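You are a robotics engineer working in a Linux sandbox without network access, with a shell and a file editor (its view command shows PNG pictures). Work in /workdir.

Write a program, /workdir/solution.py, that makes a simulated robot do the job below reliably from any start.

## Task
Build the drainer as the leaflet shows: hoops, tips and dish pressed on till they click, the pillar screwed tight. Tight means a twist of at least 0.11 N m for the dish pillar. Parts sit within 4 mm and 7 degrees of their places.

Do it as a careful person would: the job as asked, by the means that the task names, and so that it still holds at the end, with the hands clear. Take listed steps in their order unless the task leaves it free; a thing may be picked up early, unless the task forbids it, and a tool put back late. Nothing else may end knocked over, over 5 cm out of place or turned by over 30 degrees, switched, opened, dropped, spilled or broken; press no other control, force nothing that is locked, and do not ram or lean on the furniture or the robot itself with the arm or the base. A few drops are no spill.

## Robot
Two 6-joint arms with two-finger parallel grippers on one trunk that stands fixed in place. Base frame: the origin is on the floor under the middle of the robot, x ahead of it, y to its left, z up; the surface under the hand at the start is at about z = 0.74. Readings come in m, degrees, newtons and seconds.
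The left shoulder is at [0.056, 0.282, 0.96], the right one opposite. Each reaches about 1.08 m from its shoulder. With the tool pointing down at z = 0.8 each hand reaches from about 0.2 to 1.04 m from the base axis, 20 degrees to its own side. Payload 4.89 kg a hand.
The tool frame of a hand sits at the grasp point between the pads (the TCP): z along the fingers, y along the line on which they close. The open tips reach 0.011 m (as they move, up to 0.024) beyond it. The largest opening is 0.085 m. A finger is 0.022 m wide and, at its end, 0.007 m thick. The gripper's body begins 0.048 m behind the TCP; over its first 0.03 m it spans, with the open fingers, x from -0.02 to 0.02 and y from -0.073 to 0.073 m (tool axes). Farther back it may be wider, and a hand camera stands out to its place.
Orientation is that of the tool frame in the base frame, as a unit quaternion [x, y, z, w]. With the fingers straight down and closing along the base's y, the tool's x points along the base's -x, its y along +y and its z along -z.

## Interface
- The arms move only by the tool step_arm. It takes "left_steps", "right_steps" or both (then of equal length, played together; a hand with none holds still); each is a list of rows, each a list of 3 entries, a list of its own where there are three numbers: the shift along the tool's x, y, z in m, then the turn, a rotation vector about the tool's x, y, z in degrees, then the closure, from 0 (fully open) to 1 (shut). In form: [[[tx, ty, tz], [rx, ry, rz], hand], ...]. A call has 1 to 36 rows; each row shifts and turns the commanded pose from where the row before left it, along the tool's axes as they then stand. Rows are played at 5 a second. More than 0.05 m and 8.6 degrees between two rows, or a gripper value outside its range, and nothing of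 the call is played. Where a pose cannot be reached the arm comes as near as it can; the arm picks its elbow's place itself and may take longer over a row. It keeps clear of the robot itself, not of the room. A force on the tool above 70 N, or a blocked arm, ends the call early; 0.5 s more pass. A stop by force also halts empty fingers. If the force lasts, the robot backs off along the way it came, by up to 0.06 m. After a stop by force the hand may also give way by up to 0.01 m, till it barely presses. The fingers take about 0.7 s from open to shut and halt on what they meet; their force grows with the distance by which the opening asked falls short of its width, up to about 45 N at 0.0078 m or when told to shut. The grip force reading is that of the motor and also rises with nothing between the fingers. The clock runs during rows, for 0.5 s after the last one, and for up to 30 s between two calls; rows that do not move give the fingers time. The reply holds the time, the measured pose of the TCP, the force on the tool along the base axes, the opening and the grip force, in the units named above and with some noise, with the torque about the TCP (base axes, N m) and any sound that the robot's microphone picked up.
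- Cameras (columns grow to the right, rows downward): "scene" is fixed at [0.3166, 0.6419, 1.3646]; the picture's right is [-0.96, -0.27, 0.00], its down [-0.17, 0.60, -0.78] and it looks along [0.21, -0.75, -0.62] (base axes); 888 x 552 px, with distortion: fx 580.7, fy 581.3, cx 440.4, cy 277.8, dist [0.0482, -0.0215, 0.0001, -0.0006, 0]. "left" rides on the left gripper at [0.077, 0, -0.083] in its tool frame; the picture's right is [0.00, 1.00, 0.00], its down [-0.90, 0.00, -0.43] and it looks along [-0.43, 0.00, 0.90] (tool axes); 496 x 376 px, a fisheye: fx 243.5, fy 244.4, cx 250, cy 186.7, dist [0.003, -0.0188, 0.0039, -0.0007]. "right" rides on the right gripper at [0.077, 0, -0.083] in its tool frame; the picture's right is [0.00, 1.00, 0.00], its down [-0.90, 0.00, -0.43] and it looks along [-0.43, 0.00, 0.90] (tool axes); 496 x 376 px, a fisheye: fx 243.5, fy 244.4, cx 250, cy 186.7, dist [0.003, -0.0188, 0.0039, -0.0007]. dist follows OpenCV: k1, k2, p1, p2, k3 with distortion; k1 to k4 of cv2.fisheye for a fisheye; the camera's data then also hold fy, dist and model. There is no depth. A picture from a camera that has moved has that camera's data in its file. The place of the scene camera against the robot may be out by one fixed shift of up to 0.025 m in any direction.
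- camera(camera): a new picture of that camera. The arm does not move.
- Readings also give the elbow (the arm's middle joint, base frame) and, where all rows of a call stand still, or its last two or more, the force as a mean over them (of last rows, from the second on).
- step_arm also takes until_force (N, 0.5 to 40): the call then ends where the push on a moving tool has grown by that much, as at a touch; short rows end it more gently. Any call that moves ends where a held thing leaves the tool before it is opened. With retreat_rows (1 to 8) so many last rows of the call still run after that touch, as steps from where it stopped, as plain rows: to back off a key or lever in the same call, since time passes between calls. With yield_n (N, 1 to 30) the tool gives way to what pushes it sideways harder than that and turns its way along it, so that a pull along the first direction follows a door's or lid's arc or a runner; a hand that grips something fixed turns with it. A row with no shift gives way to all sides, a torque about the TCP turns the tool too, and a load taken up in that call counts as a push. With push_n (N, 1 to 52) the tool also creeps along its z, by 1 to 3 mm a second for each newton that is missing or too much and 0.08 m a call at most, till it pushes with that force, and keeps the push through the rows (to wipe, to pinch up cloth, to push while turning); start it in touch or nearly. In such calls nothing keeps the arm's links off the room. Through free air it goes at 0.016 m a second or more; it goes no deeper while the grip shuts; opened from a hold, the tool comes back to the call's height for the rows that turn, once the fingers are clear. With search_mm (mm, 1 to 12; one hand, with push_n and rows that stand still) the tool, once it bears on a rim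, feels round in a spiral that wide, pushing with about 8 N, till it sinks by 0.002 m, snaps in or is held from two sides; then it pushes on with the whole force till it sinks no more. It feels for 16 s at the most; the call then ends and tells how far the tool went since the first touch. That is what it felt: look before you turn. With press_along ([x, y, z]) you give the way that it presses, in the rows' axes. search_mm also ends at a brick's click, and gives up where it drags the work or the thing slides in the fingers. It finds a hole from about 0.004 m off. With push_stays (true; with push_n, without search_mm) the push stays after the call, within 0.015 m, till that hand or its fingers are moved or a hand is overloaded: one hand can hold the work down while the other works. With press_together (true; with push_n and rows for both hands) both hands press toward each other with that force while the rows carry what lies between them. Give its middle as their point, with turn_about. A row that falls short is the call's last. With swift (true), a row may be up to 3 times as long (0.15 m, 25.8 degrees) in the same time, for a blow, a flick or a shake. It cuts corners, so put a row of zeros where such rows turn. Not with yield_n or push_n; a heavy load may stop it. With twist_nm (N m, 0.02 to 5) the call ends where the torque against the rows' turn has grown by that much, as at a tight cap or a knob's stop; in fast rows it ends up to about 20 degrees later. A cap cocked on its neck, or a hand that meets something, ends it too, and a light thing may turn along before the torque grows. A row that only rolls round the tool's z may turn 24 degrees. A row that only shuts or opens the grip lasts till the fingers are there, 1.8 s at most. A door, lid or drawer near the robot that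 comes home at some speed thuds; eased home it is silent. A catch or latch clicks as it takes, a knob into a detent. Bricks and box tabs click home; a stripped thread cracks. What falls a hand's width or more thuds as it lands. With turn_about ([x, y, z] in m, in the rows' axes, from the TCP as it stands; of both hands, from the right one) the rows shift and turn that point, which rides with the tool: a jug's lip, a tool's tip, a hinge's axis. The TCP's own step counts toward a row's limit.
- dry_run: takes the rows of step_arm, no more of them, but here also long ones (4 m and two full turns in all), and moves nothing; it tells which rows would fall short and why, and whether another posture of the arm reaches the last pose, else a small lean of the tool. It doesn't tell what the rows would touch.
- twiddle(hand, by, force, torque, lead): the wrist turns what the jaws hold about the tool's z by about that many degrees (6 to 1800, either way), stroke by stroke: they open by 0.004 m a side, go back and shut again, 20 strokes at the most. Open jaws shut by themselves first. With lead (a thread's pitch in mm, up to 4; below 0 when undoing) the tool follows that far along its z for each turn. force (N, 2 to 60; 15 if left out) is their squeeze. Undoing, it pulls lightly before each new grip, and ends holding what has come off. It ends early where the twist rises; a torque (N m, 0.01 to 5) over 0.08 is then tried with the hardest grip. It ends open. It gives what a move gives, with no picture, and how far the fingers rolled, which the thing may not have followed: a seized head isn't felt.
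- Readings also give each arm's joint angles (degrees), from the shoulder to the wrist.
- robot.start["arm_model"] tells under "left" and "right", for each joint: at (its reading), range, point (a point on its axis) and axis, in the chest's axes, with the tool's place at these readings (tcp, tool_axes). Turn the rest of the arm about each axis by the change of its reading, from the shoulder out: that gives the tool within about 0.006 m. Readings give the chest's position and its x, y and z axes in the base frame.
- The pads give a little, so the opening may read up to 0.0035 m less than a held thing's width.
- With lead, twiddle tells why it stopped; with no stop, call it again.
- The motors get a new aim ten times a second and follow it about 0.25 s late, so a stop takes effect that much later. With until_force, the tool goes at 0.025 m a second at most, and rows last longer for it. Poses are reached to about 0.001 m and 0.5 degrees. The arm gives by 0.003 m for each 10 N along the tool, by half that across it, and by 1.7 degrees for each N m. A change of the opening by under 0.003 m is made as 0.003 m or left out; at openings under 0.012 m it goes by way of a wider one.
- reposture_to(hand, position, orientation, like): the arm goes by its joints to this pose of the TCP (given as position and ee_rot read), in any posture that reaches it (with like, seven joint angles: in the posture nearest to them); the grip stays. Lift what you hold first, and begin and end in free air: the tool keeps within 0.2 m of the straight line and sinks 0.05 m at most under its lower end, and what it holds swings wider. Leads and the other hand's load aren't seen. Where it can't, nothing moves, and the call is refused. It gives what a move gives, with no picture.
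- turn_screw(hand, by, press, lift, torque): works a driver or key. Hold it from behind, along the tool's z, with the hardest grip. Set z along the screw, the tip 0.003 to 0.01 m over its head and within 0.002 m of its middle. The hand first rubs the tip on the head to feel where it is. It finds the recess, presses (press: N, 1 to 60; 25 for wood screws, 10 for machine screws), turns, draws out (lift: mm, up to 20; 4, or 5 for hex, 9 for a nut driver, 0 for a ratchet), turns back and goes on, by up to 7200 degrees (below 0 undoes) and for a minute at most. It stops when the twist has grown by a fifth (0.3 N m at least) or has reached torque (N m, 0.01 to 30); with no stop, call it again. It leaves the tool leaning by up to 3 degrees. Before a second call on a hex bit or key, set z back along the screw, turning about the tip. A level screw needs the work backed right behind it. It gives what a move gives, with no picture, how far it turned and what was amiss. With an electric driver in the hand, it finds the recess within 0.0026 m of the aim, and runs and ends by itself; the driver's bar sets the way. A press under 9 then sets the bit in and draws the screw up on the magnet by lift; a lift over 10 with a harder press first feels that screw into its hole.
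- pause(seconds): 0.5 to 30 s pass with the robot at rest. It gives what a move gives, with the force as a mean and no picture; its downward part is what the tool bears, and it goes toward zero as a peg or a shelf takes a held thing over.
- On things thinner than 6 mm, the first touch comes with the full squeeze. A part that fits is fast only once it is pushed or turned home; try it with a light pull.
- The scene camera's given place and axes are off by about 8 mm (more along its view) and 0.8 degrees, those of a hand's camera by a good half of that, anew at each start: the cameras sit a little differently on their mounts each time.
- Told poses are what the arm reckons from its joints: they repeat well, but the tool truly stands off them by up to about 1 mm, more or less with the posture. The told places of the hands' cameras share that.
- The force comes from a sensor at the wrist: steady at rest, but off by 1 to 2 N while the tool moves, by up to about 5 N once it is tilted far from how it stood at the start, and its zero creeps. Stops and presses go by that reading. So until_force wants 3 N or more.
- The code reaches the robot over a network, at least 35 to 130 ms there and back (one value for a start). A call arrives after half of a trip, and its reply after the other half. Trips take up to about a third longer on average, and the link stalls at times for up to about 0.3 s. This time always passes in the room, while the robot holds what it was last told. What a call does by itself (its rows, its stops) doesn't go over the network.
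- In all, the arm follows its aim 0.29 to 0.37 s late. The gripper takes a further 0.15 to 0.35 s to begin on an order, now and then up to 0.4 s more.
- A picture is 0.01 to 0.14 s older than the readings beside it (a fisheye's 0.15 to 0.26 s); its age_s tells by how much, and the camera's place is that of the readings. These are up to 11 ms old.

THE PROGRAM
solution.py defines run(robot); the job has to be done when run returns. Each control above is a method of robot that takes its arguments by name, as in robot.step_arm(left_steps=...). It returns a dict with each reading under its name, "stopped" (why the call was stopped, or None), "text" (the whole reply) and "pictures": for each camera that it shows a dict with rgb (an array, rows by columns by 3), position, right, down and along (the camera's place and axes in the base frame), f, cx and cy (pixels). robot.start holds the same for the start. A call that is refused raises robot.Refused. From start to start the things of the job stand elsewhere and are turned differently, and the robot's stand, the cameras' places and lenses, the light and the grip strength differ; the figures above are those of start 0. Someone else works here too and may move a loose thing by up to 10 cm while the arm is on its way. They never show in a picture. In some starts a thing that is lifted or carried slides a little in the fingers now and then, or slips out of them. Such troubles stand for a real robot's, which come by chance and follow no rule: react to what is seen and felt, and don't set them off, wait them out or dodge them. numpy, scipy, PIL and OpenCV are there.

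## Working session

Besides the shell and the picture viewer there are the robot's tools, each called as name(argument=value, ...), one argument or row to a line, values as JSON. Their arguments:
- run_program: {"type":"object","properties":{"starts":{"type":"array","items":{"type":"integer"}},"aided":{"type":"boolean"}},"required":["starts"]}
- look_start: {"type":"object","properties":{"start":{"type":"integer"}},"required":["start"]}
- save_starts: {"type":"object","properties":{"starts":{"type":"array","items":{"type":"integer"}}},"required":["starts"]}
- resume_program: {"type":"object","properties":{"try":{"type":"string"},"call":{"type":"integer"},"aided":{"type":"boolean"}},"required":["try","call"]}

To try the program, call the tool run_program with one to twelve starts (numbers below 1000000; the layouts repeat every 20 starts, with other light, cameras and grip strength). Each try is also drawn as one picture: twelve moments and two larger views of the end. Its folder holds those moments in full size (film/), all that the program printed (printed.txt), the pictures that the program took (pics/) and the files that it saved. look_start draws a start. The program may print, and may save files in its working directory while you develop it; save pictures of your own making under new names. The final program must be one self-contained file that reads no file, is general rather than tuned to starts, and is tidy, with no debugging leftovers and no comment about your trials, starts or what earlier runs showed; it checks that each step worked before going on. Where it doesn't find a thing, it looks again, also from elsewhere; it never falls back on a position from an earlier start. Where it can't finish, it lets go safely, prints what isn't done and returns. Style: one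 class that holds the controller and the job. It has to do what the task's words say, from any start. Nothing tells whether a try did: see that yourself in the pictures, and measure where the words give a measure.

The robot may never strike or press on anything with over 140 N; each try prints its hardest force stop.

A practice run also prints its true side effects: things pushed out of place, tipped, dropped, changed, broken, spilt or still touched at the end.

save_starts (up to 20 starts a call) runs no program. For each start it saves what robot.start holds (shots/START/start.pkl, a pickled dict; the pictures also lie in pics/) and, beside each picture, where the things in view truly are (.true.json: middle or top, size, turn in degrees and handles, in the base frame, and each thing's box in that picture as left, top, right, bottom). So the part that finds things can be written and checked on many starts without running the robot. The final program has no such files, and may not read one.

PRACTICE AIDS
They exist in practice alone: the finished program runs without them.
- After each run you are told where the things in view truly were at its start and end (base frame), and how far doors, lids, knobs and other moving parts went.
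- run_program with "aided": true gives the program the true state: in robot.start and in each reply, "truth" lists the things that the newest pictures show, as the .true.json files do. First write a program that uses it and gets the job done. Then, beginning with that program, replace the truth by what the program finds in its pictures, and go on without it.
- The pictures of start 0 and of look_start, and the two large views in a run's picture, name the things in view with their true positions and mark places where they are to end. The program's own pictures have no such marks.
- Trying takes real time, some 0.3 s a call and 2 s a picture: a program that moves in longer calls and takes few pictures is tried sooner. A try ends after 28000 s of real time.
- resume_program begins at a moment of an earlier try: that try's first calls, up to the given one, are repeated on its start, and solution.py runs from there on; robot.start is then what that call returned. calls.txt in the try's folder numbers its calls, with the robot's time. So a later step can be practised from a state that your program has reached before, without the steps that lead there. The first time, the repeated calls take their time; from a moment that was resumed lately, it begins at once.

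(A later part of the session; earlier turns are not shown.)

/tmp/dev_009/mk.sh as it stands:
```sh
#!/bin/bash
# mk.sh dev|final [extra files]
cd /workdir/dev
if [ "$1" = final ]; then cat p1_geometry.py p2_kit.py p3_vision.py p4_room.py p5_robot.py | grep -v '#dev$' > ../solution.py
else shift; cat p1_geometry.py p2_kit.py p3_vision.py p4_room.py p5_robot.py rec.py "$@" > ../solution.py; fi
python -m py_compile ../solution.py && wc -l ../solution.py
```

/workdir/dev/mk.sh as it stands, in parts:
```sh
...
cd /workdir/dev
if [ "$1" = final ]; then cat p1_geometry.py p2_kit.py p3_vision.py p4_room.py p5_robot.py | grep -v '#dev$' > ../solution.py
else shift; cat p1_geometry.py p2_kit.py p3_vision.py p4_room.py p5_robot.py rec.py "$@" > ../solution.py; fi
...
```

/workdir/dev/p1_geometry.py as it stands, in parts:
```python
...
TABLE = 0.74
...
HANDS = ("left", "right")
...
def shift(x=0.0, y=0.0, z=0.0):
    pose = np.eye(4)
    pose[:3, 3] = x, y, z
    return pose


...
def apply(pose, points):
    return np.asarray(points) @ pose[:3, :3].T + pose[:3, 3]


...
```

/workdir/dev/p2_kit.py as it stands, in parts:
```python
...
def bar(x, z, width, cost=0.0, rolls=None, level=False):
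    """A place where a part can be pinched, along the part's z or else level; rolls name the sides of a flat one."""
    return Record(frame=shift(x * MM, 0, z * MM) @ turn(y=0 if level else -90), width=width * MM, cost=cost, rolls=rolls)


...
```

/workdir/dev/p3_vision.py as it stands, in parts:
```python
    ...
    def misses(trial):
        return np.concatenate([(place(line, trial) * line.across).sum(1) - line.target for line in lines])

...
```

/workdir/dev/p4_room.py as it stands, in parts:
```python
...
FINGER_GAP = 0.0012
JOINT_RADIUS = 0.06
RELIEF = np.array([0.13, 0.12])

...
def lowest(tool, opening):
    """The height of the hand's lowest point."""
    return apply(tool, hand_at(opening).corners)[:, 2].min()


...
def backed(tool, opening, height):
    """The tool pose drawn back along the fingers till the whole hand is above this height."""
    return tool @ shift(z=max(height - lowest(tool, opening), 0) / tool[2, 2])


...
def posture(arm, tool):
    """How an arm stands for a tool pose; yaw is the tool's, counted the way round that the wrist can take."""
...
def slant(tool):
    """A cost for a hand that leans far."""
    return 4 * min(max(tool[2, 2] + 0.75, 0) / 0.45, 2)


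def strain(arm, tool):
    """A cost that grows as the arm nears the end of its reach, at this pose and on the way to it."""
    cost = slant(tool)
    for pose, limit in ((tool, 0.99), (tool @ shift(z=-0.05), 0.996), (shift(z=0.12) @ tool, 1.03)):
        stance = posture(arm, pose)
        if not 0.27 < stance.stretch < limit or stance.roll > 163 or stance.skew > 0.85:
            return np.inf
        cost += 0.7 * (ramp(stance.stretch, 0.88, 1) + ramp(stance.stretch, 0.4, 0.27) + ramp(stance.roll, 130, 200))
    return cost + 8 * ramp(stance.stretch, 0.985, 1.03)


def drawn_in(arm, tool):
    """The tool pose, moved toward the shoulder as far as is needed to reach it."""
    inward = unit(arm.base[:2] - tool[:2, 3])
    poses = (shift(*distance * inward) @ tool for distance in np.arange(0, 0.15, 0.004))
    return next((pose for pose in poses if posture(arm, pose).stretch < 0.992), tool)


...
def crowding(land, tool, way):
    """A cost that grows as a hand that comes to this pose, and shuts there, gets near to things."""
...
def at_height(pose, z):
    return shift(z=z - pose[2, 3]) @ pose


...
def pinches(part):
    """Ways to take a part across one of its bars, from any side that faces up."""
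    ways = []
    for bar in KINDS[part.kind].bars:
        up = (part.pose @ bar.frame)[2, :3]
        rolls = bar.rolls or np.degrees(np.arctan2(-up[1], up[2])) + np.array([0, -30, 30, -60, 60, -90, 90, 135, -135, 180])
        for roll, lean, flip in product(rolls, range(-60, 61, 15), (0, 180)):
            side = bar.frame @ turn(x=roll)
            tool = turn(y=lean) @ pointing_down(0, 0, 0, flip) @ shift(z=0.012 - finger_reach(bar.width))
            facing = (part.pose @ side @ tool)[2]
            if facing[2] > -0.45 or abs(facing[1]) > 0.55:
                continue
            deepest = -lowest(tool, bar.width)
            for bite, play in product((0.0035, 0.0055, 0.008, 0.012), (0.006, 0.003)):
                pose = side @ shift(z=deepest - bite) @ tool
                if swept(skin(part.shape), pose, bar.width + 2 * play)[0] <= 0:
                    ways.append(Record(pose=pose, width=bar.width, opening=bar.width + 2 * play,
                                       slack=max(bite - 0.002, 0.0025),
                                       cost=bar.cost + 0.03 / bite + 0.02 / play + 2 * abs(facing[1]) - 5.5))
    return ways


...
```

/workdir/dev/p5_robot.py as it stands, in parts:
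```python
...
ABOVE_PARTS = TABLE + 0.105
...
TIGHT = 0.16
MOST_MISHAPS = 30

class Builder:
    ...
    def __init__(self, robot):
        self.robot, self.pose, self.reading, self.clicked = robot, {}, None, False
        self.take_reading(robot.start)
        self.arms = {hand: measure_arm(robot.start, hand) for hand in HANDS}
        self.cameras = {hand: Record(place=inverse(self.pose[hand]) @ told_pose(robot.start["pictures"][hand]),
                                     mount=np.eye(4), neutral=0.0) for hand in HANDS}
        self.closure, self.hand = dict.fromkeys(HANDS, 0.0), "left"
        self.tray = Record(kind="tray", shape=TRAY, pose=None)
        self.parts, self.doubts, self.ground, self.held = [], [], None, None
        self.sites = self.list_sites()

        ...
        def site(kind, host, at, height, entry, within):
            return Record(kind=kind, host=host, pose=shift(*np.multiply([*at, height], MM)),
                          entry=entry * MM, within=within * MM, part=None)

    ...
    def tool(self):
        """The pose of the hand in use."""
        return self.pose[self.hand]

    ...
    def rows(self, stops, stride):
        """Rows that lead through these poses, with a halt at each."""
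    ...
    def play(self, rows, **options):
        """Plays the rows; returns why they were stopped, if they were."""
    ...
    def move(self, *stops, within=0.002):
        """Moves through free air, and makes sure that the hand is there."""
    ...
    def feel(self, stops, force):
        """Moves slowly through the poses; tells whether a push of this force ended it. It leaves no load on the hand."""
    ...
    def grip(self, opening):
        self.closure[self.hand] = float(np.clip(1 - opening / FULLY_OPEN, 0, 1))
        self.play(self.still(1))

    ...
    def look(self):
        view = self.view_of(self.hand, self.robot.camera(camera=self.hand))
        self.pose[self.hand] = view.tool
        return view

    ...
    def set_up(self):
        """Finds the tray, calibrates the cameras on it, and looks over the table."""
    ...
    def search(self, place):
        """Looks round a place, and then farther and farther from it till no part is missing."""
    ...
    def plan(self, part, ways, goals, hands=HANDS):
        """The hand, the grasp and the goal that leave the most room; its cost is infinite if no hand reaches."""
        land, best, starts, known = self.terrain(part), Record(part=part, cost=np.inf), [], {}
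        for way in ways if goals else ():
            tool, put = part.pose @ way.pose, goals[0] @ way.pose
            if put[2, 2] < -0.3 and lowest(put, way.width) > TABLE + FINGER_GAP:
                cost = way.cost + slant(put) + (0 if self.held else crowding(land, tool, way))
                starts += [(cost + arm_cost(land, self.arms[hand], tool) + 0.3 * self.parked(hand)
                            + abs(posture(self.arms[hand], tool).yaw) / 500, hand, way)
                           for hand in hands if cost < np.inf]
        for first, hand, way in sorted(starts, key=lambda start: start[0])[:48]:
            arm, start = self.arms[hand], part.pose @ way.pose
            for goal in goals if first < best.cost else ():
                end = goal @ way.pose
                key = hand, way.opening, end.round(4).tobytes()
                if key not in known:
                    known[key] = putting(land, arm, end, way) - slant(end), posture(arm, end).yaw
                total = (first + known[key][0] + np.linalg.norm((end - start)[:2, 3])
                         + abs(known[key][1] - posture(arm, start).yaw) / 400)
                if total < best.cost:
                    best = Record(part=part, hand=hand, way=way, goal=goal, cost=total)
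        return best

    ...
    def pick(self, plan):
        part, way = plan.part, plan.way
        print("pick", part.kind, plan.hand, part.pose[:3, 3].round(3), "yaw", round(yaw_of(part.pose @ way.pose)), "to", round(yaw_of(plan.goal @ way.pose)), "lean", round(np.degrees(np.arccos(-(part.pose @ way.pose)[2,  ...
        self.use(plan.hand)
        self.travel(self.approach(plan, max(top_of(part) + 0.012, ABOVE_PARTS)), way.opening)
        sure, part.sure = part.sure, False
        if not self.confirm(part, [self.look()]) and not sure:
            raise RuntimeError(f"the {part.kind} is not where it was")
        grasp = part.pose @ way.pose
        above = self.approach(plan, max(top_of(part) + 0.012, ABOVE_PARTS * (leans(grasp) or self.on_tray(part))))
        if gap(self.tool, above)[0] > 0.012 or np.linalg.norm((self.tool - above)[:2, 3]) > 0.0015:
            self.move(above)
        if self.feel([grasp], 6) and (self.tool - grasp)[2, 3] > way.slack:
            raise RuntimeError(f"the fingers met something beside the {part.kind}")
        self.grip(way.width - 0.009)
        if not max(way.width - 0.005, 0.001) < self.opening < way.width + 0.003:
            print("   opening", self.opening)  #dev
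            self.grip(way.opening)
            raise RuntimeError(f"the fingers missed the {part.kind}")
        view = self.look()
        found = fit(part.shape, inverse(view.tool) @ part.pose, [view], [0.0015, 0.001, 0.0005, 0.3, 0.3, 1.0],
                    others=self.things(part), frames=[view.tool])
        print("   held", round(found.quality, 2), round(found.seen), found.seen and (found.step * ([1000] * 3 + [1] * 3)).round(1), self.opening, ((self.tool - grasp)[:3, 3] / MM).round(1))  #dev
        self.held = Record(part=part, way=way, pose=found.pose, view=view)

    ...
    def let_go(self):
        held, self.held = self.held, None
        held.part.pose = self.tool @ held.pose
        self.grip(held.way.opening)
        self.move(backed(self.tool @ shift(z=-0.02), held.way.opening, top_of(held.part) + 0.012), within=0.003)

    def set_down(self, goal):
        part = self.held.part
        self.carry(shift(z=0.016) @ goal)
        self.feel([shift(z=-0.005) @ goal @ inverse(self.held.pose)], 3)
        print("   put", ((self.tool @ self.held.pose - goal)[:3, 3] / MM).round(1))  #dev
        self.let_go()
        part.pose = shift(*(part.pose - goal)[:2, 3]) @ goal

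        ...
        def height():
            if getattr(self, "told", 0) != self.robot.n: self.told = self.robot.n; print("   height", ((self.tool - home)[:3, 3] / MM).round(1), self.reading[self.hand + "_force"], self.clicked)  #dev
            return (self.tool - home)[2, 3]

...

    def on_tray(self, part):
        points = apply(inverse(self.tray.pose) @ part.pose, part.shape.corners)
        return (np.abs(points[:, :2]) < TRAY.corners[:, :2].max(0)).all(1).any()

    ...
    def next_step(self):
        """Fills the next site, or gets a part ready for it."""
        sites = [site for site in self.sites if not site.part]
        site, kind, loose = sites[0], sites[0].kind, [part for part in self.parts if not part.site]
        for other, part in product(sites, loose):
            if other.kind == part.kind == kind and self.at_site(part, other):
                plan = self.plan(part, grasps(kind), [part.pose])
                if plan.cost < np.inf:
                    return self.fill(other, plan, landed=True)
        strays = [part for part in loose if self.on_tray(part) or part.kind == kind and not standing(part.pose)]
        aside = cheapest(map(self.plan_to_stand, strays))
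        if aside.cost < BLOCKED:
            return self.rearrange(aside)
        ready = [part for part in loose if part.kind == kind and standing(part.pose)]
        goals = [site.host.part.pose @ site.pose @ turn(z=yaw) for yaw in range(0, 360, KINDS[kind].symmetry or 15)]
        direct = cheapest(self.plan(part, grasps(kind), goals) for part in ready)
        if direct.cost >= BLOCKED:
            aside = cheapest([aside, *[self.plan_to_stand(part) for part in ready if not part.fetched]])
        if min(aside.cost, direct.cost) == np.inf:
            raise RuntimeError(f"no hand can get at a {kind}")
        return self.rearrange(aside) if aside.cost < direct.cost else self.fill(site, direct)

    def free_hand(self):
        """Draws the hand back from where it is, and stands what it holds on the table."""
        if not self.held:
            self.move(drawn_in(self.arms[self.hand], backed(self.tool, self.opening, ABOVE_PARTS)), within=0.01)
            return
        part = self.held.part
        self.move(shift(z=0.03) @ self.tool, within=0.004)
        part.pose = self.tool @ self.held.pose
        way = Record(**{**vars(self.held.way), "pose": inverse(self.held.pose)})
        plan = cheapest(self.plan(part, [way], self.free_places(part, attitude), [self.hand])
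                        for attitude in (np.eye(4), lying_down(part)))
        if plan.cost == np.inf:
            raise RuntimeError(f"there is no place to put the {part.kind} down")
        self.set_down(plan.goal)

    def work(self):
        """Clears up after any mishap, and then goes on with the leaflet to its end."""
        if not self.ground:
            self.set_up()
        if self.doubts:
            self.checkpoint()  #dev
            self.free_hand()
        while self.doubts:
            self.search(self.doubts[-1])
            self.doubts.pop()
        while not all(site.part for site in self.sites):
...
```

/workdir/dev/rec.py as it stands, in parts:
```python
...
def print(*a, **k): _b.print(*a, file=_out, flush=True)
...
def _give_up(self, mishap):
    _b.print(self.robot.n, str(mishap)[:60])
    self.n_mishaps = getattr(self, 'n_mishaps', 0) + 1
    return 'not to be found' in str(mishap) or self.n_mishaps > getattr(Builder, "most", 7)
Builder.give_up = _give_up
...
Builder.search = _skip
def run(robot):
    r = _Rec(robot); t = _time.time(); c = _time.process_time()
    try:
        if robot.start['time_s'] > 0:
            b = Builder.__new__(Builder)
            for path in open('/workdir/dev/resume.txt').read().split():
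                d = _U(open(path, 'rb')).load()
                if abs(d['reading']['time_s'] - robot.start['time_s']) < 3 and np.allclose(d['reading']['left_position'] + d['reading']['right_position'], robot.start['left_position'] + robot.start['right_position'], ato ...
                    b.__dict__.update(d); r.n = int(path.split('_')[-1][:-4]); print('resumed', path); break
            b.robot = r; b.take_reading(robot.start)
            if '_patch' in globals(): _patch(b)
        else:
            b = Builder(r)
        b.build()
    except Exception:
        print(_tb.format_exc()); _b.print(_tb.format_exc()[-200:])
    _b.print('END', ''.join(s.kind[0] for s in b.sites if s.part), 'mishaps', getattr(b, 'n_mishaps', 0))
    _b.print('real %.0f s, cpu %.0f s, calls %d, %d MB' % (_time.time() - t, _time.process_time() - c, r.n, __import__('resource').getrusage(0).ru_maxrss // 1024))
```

View /workdir/v/s.png

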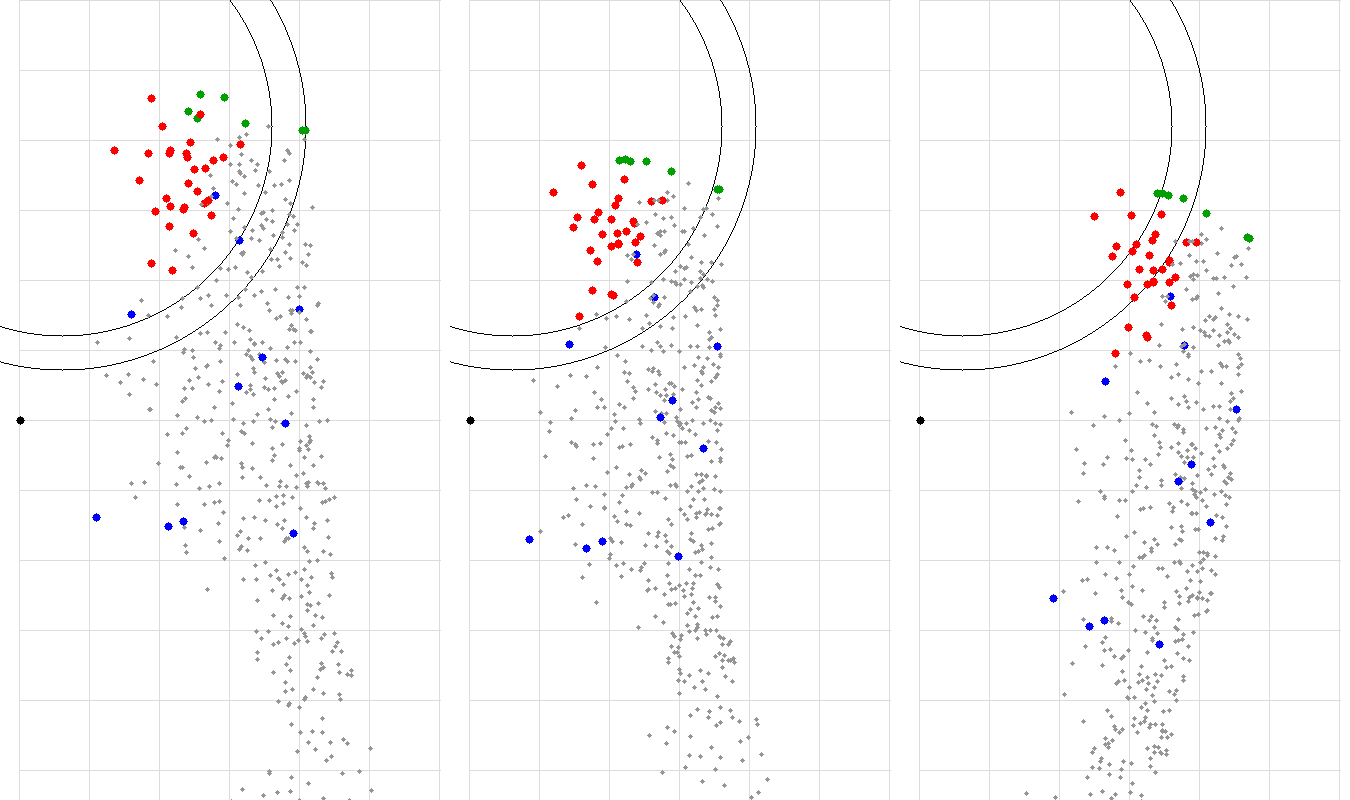

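```bash
cd /workdir; grep -v "tumbled\|height\|   tray\|seated" runs/010_start50/log.txt | sed -n 28,120p | cut -c1-190; cat dev/t17.py dev/t20.py dev/t8.py
```

```text
search [ 0.719 -0.063] {'hoop': 1}
   confirm divider 0.98 855 [-0.  -0.4  0. ]
   confirm tip 0.94 234 [-0.1 -0.3  0. ]
   confirm peg 0.88 571 [-0.6 -0.1  0. ]
  part hoop [ 0.686 -0.034  0.757] 0.8 tilt 0
== checkpoint 63
pick hoop left [ 0.686 -0.034  0.757] yaw 9 to 0 lean 0 0 w 10 20 2.5 cost 0.2 t 121.9
   confirm hoop 0.8 566 [ 0.1  0.2 -0.1]
   held 0.63 177 [ 0.2 -0.3 -0.1  0.   0.  -0.3] 0.0099 [-0.3 -0.5 -0.5]
   put [0.5 0.4 0.2]
== checkpoint 74
pick hoop left [ 0.518 -0.093  0.74 ] yaw 0 to 0 lean 0 0 w 10 20 2.5 cost 0.4 t 152.0
   confirm hoop 0.87 365 [-0.3  0.3  0. ]
   held 0.85 210 [ 0.  -0.1  0.1 -0.   0.1 -0.1] 0.0099 [-0.  -0.3 -0.5]
      #87 step_arm {'until_force': 24} 170.1 ['heard: snap']
   pushed True [0.1, 0.8, 1.2]
== checkpoint 90
pick hoop left [0.635 0.282 0.74 ] yaw 70 to 0 lean 0 0 w 10 20 2.5 cost 8.0 t 172.8
   confirm hoop 0.94 283 [0.3 0.8 0. ]
   held 0.91 219 [-0.7  0.4 -0.1  0.  -0.1  0. ] 0.0099 [0.  0.5 0.5]
      #98 step_arm {} 185.5 ['heard: thud']
Mishap: test drop
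== checkpoint 98
search [0.658 0.198] {'hoop': 1}
   confirm tip 0.94 225 [ 0.3 -0.   0. ]
   confirm hoop 0.24 968 [1.7 0.1 0. ]
   confirm hoop 0.9 1048 [-0.  -0.9  0. ]
   confirm hoop 0.21 1012 [3.6 0.9 0. ]
   confirm hoop 0.25 905 [4.9 1.4 0. ]
  part hoop [0.642 0.278 0.746] 0.79 tilt 76
  part hoop [0.708 0.234 0.747] 0.73 tilt 78
  part hoop [0.752 0.229 0.749] 0.67 tilt 77
  part hoop [0.799 0.181 0.748] 0.59 tilt 94
== checkpoint 109
   direct 11.5 aside 10.0 61.6
   direct 57.9 aside 21.4 61.6
   direct inf aside 7.2 6.4
pick hoop left [0.642 0.278 0.746] yaw -20 to 0 lean 31 45 w 4 16 10.0 cost 3.1 t 202.1
   confirm hoop 0.81 337 [-0.8  0.1  0.2]
   held 0.91 305 [-0.2  0.1 -0.4 -0.  -0.2  0.6] 0.004 [-0.3  0.1 -0.9]
   put [ 0.4 -0.2  0.8]
== checkpoint 121
   direct 11.2 aside 10.1 8.4
   direct 58.2 aside 21.3 10.1
   direct inf aside 7.2 61.6
pick hoop right [0.799 0.181 0.748] yaw -20 to 0 lean 56 57 w 4 16 10.0 cost 7.2 t 248.5
   confirm hoop 0.56 201 [-0.9 -2.1 -0.1]
   opening 0.0
Mishap: the fingers missed the hoop
== checkpoint 131
search [0.831 0.126] {}
   confirm peg 0.72 140 [ 0.3 -0.   0. ]
   confirm hoop 0.65 228 [-1.8  1.2  0.1]
   confirm hoop 0.75 182 [-1.5  0.7  0.1]
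search [0.791 0.08 ] {'hoop': 1}
   confirm peg 0.8 431 [-0.3  0.1  0. ]
   confirm hoop 0.69 607 [ 1.1 -0.8 -0.4]
   confirm hoop 0.62 353 [ 0.8 -0.4 -0.3]
  part hoop [0.805 0.199 0.749] 0.83 tilt 93
== checkpoint 140
   direct 10.2 aside 9.5 8.0
   direct 62.9 aside 16.8 61.6
   direct inf aside 6.4 10.1
pick hoop left [0.805 0.199 0.749] yaw -21 to 0 lean 12 12 w 4 16 3.5 cost 6.4 t 293.5
   confirm hoop 0.92 302 [0.3 0.1 0.2]
   held 0.84 261 [ 0.3 -0.2  0.1 -0.1 -0.1  0.3] 0.004 [-1.2  0.1  0.2]
   put [ 0.2 -0.   0.6]
== checkpoint 152
   direct 10.5 aside 7.8 61.6
   direct 62.6 aside 16.5 61.6
   direct 10.6 aside 5.3 10.1
pick hoop left [0.707 0.235 0.747] yaw -1 to 31 lean 31 45 w 4 16 6.0 cost 10.5 t 327.2
   confirm hoop 0.31 316 [ 3.1 -1.3 -0.1]
   held 0.22 262 [-3.9  0.2 -0.5 -0.  -0.   0. ] 0.004 [1.5 0.1 3.1]
   put [ 0.8  0.4 -4.6]
== checkpoint 164
   direct 62.2 aside 5.6 6.4
   direct 10.4 aside 5.3 7.1
pick hoop left [0.752 0.23  0.749] yaw 0 to -90 lean 27 12 w 4 16 3.5 cost 5.6 t 355.5
   confirm hoop 0.6 359 [4.  1.5 0.3]
   opening 0.0
Mishap: the fingers missed the hoop
== checkpoint 171
search [0.792 0.271] {}
   confirm peg 0.94 511 [ 0.4 -0.7  0. ]
   confirm hoop 0.91 957 [ 1.5 -0.4 -0.4]
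  part hoop [0.758 0.231 0.749] 0.84 tilt 94
== checkpoint 185
   direct 7.7 aside 5.6 7.3
   direct inf aside 5.6 6.4
pick hoop left [0.758 0.231 0.749] yaw 0 to -90 lean 11 12 w 4 16 3.5 cost 5.6 t 395.8
   confirm hoop 0.9 370 [-1.1  0.4  0.3]
   held 0.82 374 [-0.7 -0.2  0.6 -0.1 -0.3 -0.7] 0.004 [ 0.1  0.3 -0.5]
# offline coverage of recovery plans on simulated drops
exec(open('/workdir/dev/drops.py').read().split("if __name__")[0])
from collections import Counter
cases=pickle.load(open('/workdir/dev/drops.pkl','rb'))
_p=print
def desc(p):
    if p.cost==np.inf: return 'inf'
    T=p.part.pose@p.way.pose; G=p.goal@p.way.pose
    return '%s %.1f %s w%.0f/%.0f L%d>%d wc%.1f'%(p.hand[0],p.cost,'U' if upright(p.goal) else 'lay',p.way.width*1e3,p.way.opening*1e3,np.degrees(np.arccos(-T[2,2].clip(-1,1))),np.degrees(np.arccos(-G[2,2].clip(-1,1))),p.way.cost)
def case(i):
    d,n,res=cases[i]; b=load_state(d,n)
    for k,T in res: b.parts[k].pose=levelled(T) if T[2,2]>.999 and abs(T[2,3]-TABLE)<.002 else T
    return b,b.parts[res[0][0]]
if __name__=='__main__':
  print=lambda *a,**k:0
  for i in eval(sys.argv[1]):
    b,part=case(i); lab=label(b,part.pose); t=time.time(); out=[]
    if lab=='table-up': continue
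    for k in range(3):
        p=b.plan_to_stand(part); out.append(desc(p))
        if p.cost==np.inf or upright(p.goal): break
        part.pose=p.goal
    _p(i,lab,'%.0fs'%(time.time()-t),' | '.join(out),flush=True)
# can each kind be stood up from each of its rests?
__name__="x"; exec(open("/workdir/dev/t17.py").read())
b=load_state('/workdir/runs/009_start4',0); print=lambda *a,**k:0
for kind,spec in KINDS.items():
    part=[p for p in b.parts if p.kind==kind][0]; old=part.pose
    for rest in spec.fallen:
        part.pose=shift(.66,-.36,TABLE)@turn(z=30)@rest; out=[]; keep=b.parts; b.parts=[part]+[p for p in keep if np.linalg.norm(p.pose[:2,3]-(.66,-.36))>.12 and p is not part]
        for k in range(3):
            p=b.plan_to_stand(part); out.append(desc(p))
            if p.cost==np.inf or upright(p.goal): break
            part.pose=p.goal
        b.parts=keep; _p(kind,round(np.degrees(np.arccos(rest[2,2]))),' | '.join(out))
    part.pose=old
# offline dry test of the planner on logged layouts
__name__='x'
exec(open('/workdir/dev/tools.py').read())
for d in [a for a in sys.argv[1:]]:
    b=load_state(d,0); out=[]; t=time.time()
    def pick(plan): b.cur=plan; T=plan.part.pose@plan.way.pose; out.append('%s%s%.0f'%(plan.part.kind[0],plan.hand[0].upper(),plan.cost)+('(L%d w%.0f/%.0f)'%(np.degrees(np.arccos(-T[2,2].clip(-1,1))),plan.way.width*1e3,plan.way.opening*1e3) if not standing(plan.part.pose) or leans(T) else ''))
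    def set_down(g): b.cur.part.pose=g; out.append('>'+'U'*int(upright(g)))
    def bring(site,goal): b.cur.part.pose=goal; b.clicked=True
    b.pick,b.set_down,b.bring=pick,set_down,bring; b.fasten=lambda s:0; b.lift_out=lambda:0; b.use=lambda h:0; b.look=lambda:0; b.shows_home=lambda *v:True
    _p=print; print=lambda *a,**k: 0
    try:
        while not all(s.part for s in b.sites) and len(out)<50: b.next_step()
    except RuntimeError as e: out.append(str(e))
    print=_p; print(d[5:],round(time.time()-t),' '.join(out),flush=True)
```

```bash
cd /workdir/dev; python - <<'E'
import re
def sub(f,a,b,n=1):
    s=open(f).read(); assert s.count(a)>=1,(f,a); open(f,'w').write(s.replace(a,b) if n==0 else s.replace(a,b,n))
f='p4_room.py'
sub(f,'''            deepest = -lowest(tool, bar.width)
''','''            deepest = 0.012 * np.cos(np.radians(lean)) + 0.011 * np.sin(np.radians(abs(lean)))
''')
sub(f,'''    """The tool pose drawn back along the fingers till the whole hand is above this height."""
    return tool @ shift(z=max(height - lowest(tool, opening), 0) / tool[2, 2])
''','''    """The tool pose drawn back along the fingers, within limits, till the whole hand is above this height."""
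    return tool @ shift(z=-np.clip((lowest(tool, opening) - height) / tool[2, 2], 0.02, LONGEST_RETREAT))
''')
sub(f,'''JOINT_RADIUS = 0.06
''','''LONGEST_RETREAT = 0.11
JOINT_RADIUS = 0.06
''')
sub(f,'''def strain(arm, tool):
    """A cost that grows as the arm nears the end of its reach, at this pose and on the way to it."""
    cost = slant(tool)
''','''def meets_robot(arm, tool):
    """Whether the wrist would come near the trunk or the other arm's shoulder."""
    joints = posture(arm, tool).joints[:2, :2]
    return joints[:, 0].min() < 0.2 or np.linalg.norm(joints - arm.base[:2] * (1, -1), axis=1).min() < 0.315


def strain(arm, tool):
    """A cost that grows as the arm nears the end of its reach, at this pose and on the way to it."""
    cost = slant(tool)
    if meets_robot(arm, tool @ shift(z=-LONGEST_RETREAT)):
        return np.inf
''')
sub(f,'stance.skew > 0.85:','stance.skew > 0.85 - 0.08 * (stance.roll > 100):')
f='p5_robot.py'
sub(f,'backed(self.tool @ shift(z=-0.02), held.way.opening','backed(self.tool, held.way.opening')
sub(f,'''            self.move(drawn_in(self.arms[self.hand], backed(self.tool, self.opening, ABOVE_PARTS)), within=0.01)
''','''            self.play(self.rows([drawn_in(self.arms[self.hand], backed(self.tool, self.opening, ABOVE_PARTS))], 0.03))
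''')
E
cd /workdir; sed -n 1,40p dev/tools.py; (python dev/t17.py "range(0,325,13)" > /tmp/a.txt &  python dev/t20.py > /tmp/b.txt; wait); cat /tmp/a.txt /tmp/b.txt
```

```text
import os,pickle,sys,glob,json,time
from scipy.spatial import cKDTree
for _f in ('p1_geometry','p2_kit','p3_vision','p4_room','p5_robot'):
    try: exec(open(f'/workdir/dev/{_f}.py').read())
    except FileNotFoundError: pass
def nominal():
    T=shift(0.077,0,-0.083); a=np.radians(25.4)
    T[:3,:3]=np.array([[0,1,0],[-np.cos(a),0,-np.sin(a)],[-np.sin(a),0,np.cos(a)]]).T
    return T
def overlay(lines,place,scale=4,pad=12,size=None,bare=False):
    out=[]
    for l in lines:
        px=place(l)
        if len(px)==0: continue
        lo=np.maximum(px.min(0)-pad,0).astype(int); hi=np.minimum(px.max(0)+pad,(495,375)).astype(int)
        im=np.clip(getattr(l.view,'rgb',l.view.image[...,:3]),0,255).astype(np.uint8)[lo[1]:hi[1],lo[0]:hi[0]]
        s=scale if size is None else size/max(im.shape[:2])
        im=cv2.resize(im,None,fx=s,fy=s,interpolation=cv2.INTER_CUBIC)
        ok=(np.abs(l.offset)<1.3)&(l.clear>.3) if hasattr(l,'offset') else np.ones(len(px),bool)
        if not bare:
          for p,o in zip(px,ok):
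            q=((p-lo+.5)*s-.5)*16
            cv2.circle(im,tuple(int(a) for a in q),18,(0,255,0) if o else (255,0,0),-1,cv2.LINE_AA,4)
        out.append(im[::-1,::-1])
    return out
def sheet(ims,name,width=1500):
    rows=[];row=[];w=0
    for m in ims:
        if w+m.shape[1]>width and row: rows.append(row);row=[];w=0
        row.append(m);w+=m.shape[1]
    rows.append(row)
    W=max(sum(m.shape[1] for m in r) for r in rows)
    out=np.zeros((sum(max(m.shape[0] for m in r) for r in rows),W,3),np.uint8);y=0
    for r in rows:
        x=0
        for m in r: out[y:y+m.shape[0],x:x+m.shape[1]]=m;x+=m.shape[1]
        y+=max(m.shape[0] for m in r)
    cv2.imwrite(name,out[:,:,::-1])
def load3():
    S=pickle.load(open('/workdir/runs/003_start0/shots.pkl','rb'))
0 tray-up 6s l 0.3 U w10/20 L0>0 wc0.0
13 tray-flat 7s r 27.0 lay w11/17 L30>30 wc13.0 | l 7.2 U w4/16 L47>45 wc5.3
26 table-flat 2s l 7.0 U w4/16 L48>45 wc5.3
39 tray-lean 2s l 4.0 U w4/16 L23>45 wc2.3
52 tray-flat 4s l 5.6 lay w4/16 L3>12 wc5.3 | l 6.8 U w4/16 L47>45 wc5.3
65 tray-flat 3s l 23.0 lay w11/23 L30>30 wc9.7 | l 6.8 U w4/16 L47>45 wc5.3
78 table-flat 4s l 5.5 lay w4/16 L22>12 wc5.3 | l 6.5 U w4/16 L47>45 wc5.3
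104 tray-up 3s l 3.3 U w4/16 L28>30 wc2.4
117 tray-up 2s l 0.3 U w10/20 L0>0 wc0.0
130 tray-up 3s l 3.0 U w4/16 L29>30 wc2.3
156 table-flat 2s r 6.8 U w4/16 L48>45 wc5.3
169 tray-flat 2s l 15.4 U w4/16 L51>45 wc8.4
182 tray-lean 1s l 0.2 U w10/20 L38>0 wc0.0
195 table-flat 2s l 5.5 U w4/16 L38>45 wc3.6
208 table-flat 4s r 5.4 lay w4/16 L26>27 wc5.3 | r 6.5 U w4/16 L47>45 wc5.3
221 table-flat 4s l 5.6 lay w4/16 L11>12 wc5.3 | l 6.6 U w4/16 L47>45 wc5.3
234 tray-flat 2s l 17.7 U w4/16 L39>59 wc6.3
247 table-flat 2s l 10.7 U w4/16 L33>59 wc5.3
260 table-flat 2s l 9.2 U w4/16 L33>59 wc5.3
273 table-flat 2s l 8.3 U w4/16 L33>59 wc5.3
286 tray-up 2s l 0.3 U w10/20 L2>0 wc0.0
299 tray-flat 2s r 17.8 U w4/16 L45>45 wc8.4
312 tray-flat 5s l 15.4 lay w11/17 L30>30 wc9.7 | l 6.6 U w4/16 L47>45 wc5.3
hoop 93 r 9.5 U w4/16 L33>59 wc5.3
cup 90 r 3.7 U w55/67 L29>60 wc0.3
divider 90 r 4.3 U w16/28 L41>60 wc1.3
divider 102 r 0.9 lay w16/28 L3>3 wc0.3 | r 3.0 U w16/28 L41>60 wc0.3
pillar 90 r 3.3 U w29/41 L44>45 wc1.6
dish 180 inf
dish 45 r 0.7 U w57/69 L14>30 wc0.3
peg 95 r 5.8 U w14/26 L35>59 wc1.6
tip 90 r 5.3 U w19/31 L30>59 wc1.6
```

```bash
cd /workdir/dev; python - <<'E'
def sub(f,a,b,n=1):
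    s=open(f).read(); assert s.count(a)>=1,(f,a); open(f,'w').write(s.replace(a,b) if n==0 else s.replace(a,b,n))
f='p5_robot.py'
sub(f,'MOST_MISHAPS = 30','MISHAPS_PER_STEP = 12')
sub(f,'self.parts, self.doubts, self.ground, self.held = [], [], None, None','self.parts, self.doubts, self.misses, self.ground, self.held = [], [], [], None, None')
sub(f,'''                cost = way.cost + slant(put) + (0 if self.held else crowding(land, tool, way))
''','''                cost = way.cost + slant(put) + (0 if self.held else crowding(land, tool, way))
                cost += 3 * sum((np.abs(tool - miss) < (0.3, 0.3, 0.3, 0.008)).all() for miss in self.misses)
''')
sub(f,'''> way.slack:
            raise''','''> way.slack:
            self.misses.append(grasp)
            raise''')
sub(f,'''            self.grip(way.opening)
            raise RuntimeError(f"the fingers missed''','''            self.misses.append(grasp)
            self.grip(way.opening)
            raise RuntimeError(f"the fingers missed''')
sub(f,'''        sites = [site for site in self.sites if not site.part]
        site, kind''','''        sites = self.empty_sites()
        site, kind''')
sub(f,'''    def on_tray(self, part):''','''    def empty_sites(self):
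        return [site for site in self.sites if not site.part]

    def on_tray(self, part):''')
sub(f,'''        if min(aside.cost, direct.cost) == np.inf:
''','''        if min(aside.cost, direct.cost) == np.inf:
            self.doubts += [part.pose[:2, 3] for part in loose if part.kind == kind]
''')
s=open(f).read()
a=s.index('        if plan.cost == np.inf:\n            raise RuntimeError(f"there is no place'); b=s.index('def run(robot)')
s=s[:a]+'''        if plan.cost < np.inf:
            self.set_down(plan.goal)
        else:
            self.feel([at_height(self.tool, TABLE)], 4)
            self.let_go()

    def work(self):
        """Clears up after any mishap, and then goes on with the leaflet to its end."""
        if not self.ground:
            self.set_up()
        if self.doubts:
            self.checkpoint()  #dev
            self.free_hand()
        while self.doubts:
            self.search(self.doubts[-1])
            self.doubts.pop()
        while self.empty_sites():
            self.checkpoint()  #dev
            self.next_step()

    def attempt(self, action, *arguments):
        """Tells whether an action went through; if not, the place of the hand is noted for another look."""
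        try:
            action(*arguments)
            return True
        except (RuntimeError, ValueError, self.robot.Refused) as mishap:
            print("Mishap:", mishap)
            if isinstance(mishap, ValueError): print(_tb.format_exc())  #dev
            self.give_up(mishap)  #dev
            place = apply(self.tool, [0, 0, 0.03])[:2]
            if self.ground and all(np.linalg.norm(place - doubt) > 0.08 for doubt in self.doubts):
                self.doubts.append(place)
            return False

    def build(self):
        """Does the job, and takes the hands clear of it however that ends."""
        mishaps = []
        try:
            while not self.attempt(self.work) and mishaps.count(len(self.empty_sites())) < MISHAPS_PER_STEP:
                mishaps.append(len(self.empty_sites()))
        except LookupError as loss:
            print("Giving up:", loss)
            print(_tb.format_exc())  #dev
        self.checkpoint()  #dev
        if self.doubts:
            self.attempt(self.free_hand)
        for hand in HANDS:
            self.attempt(self.use, hand)
        undone = [site.kind for site in self.empty_sites()]
        print("Not done: " + ", ".join(undone) if undone else "The drainer is built.")


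'''+s[b:]
open(f,'w').write(s)
sub('rec.py','''    return 'not to be found' in str(mishap) or self.n_mishaps > getattr(Builder, "most", 7)''','''    if self.n_mishaps == getattr(Builder, "most", 9) + 1: raise LookupError('too many mishaps')''')
E
./mk.sh dev; cd ..; (python dev/t8.py runs/009_start{2,7,15,4} > /tmp/a.txt & python dev/t8.py runs/010_start{40,44,48,55} >/tmp/b.txt; wait); cat /tmp/a.txt /tmp/b.txt; ls runs | grep 009
```

```text
1732 ../solution.py
009_start1
009_start10
009_start11
009_start12
009_start14
009_start15
009_start16
009_start17
009_start19
009_start3
009_start4
009_start8Traceback (most recent call last):
  File "/workdir/dev/t8.py", line 5, in <module>
    b=load_state(d,0); out=[]; t=time.time()
  File "<string>", line 122, in load_state
ValueError: max() iterable argument is empty
Traceback (most recent call last):
  File "/workdir/dev/t8.py", line 12, in <module>
    while not all(s.part for s in b.sites) and len(out)<50: b.next_step()
                                                            ~~~~~~~~~~~^^
  File "<string>", line 557, in next_step
  File "<string>", line 248, in cheapest
  File "<string>", line 557, in <genexpr>
  File "<string>", line 305, in plan
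AttributeError: 'Builder' object has no attribute 'misses'
```

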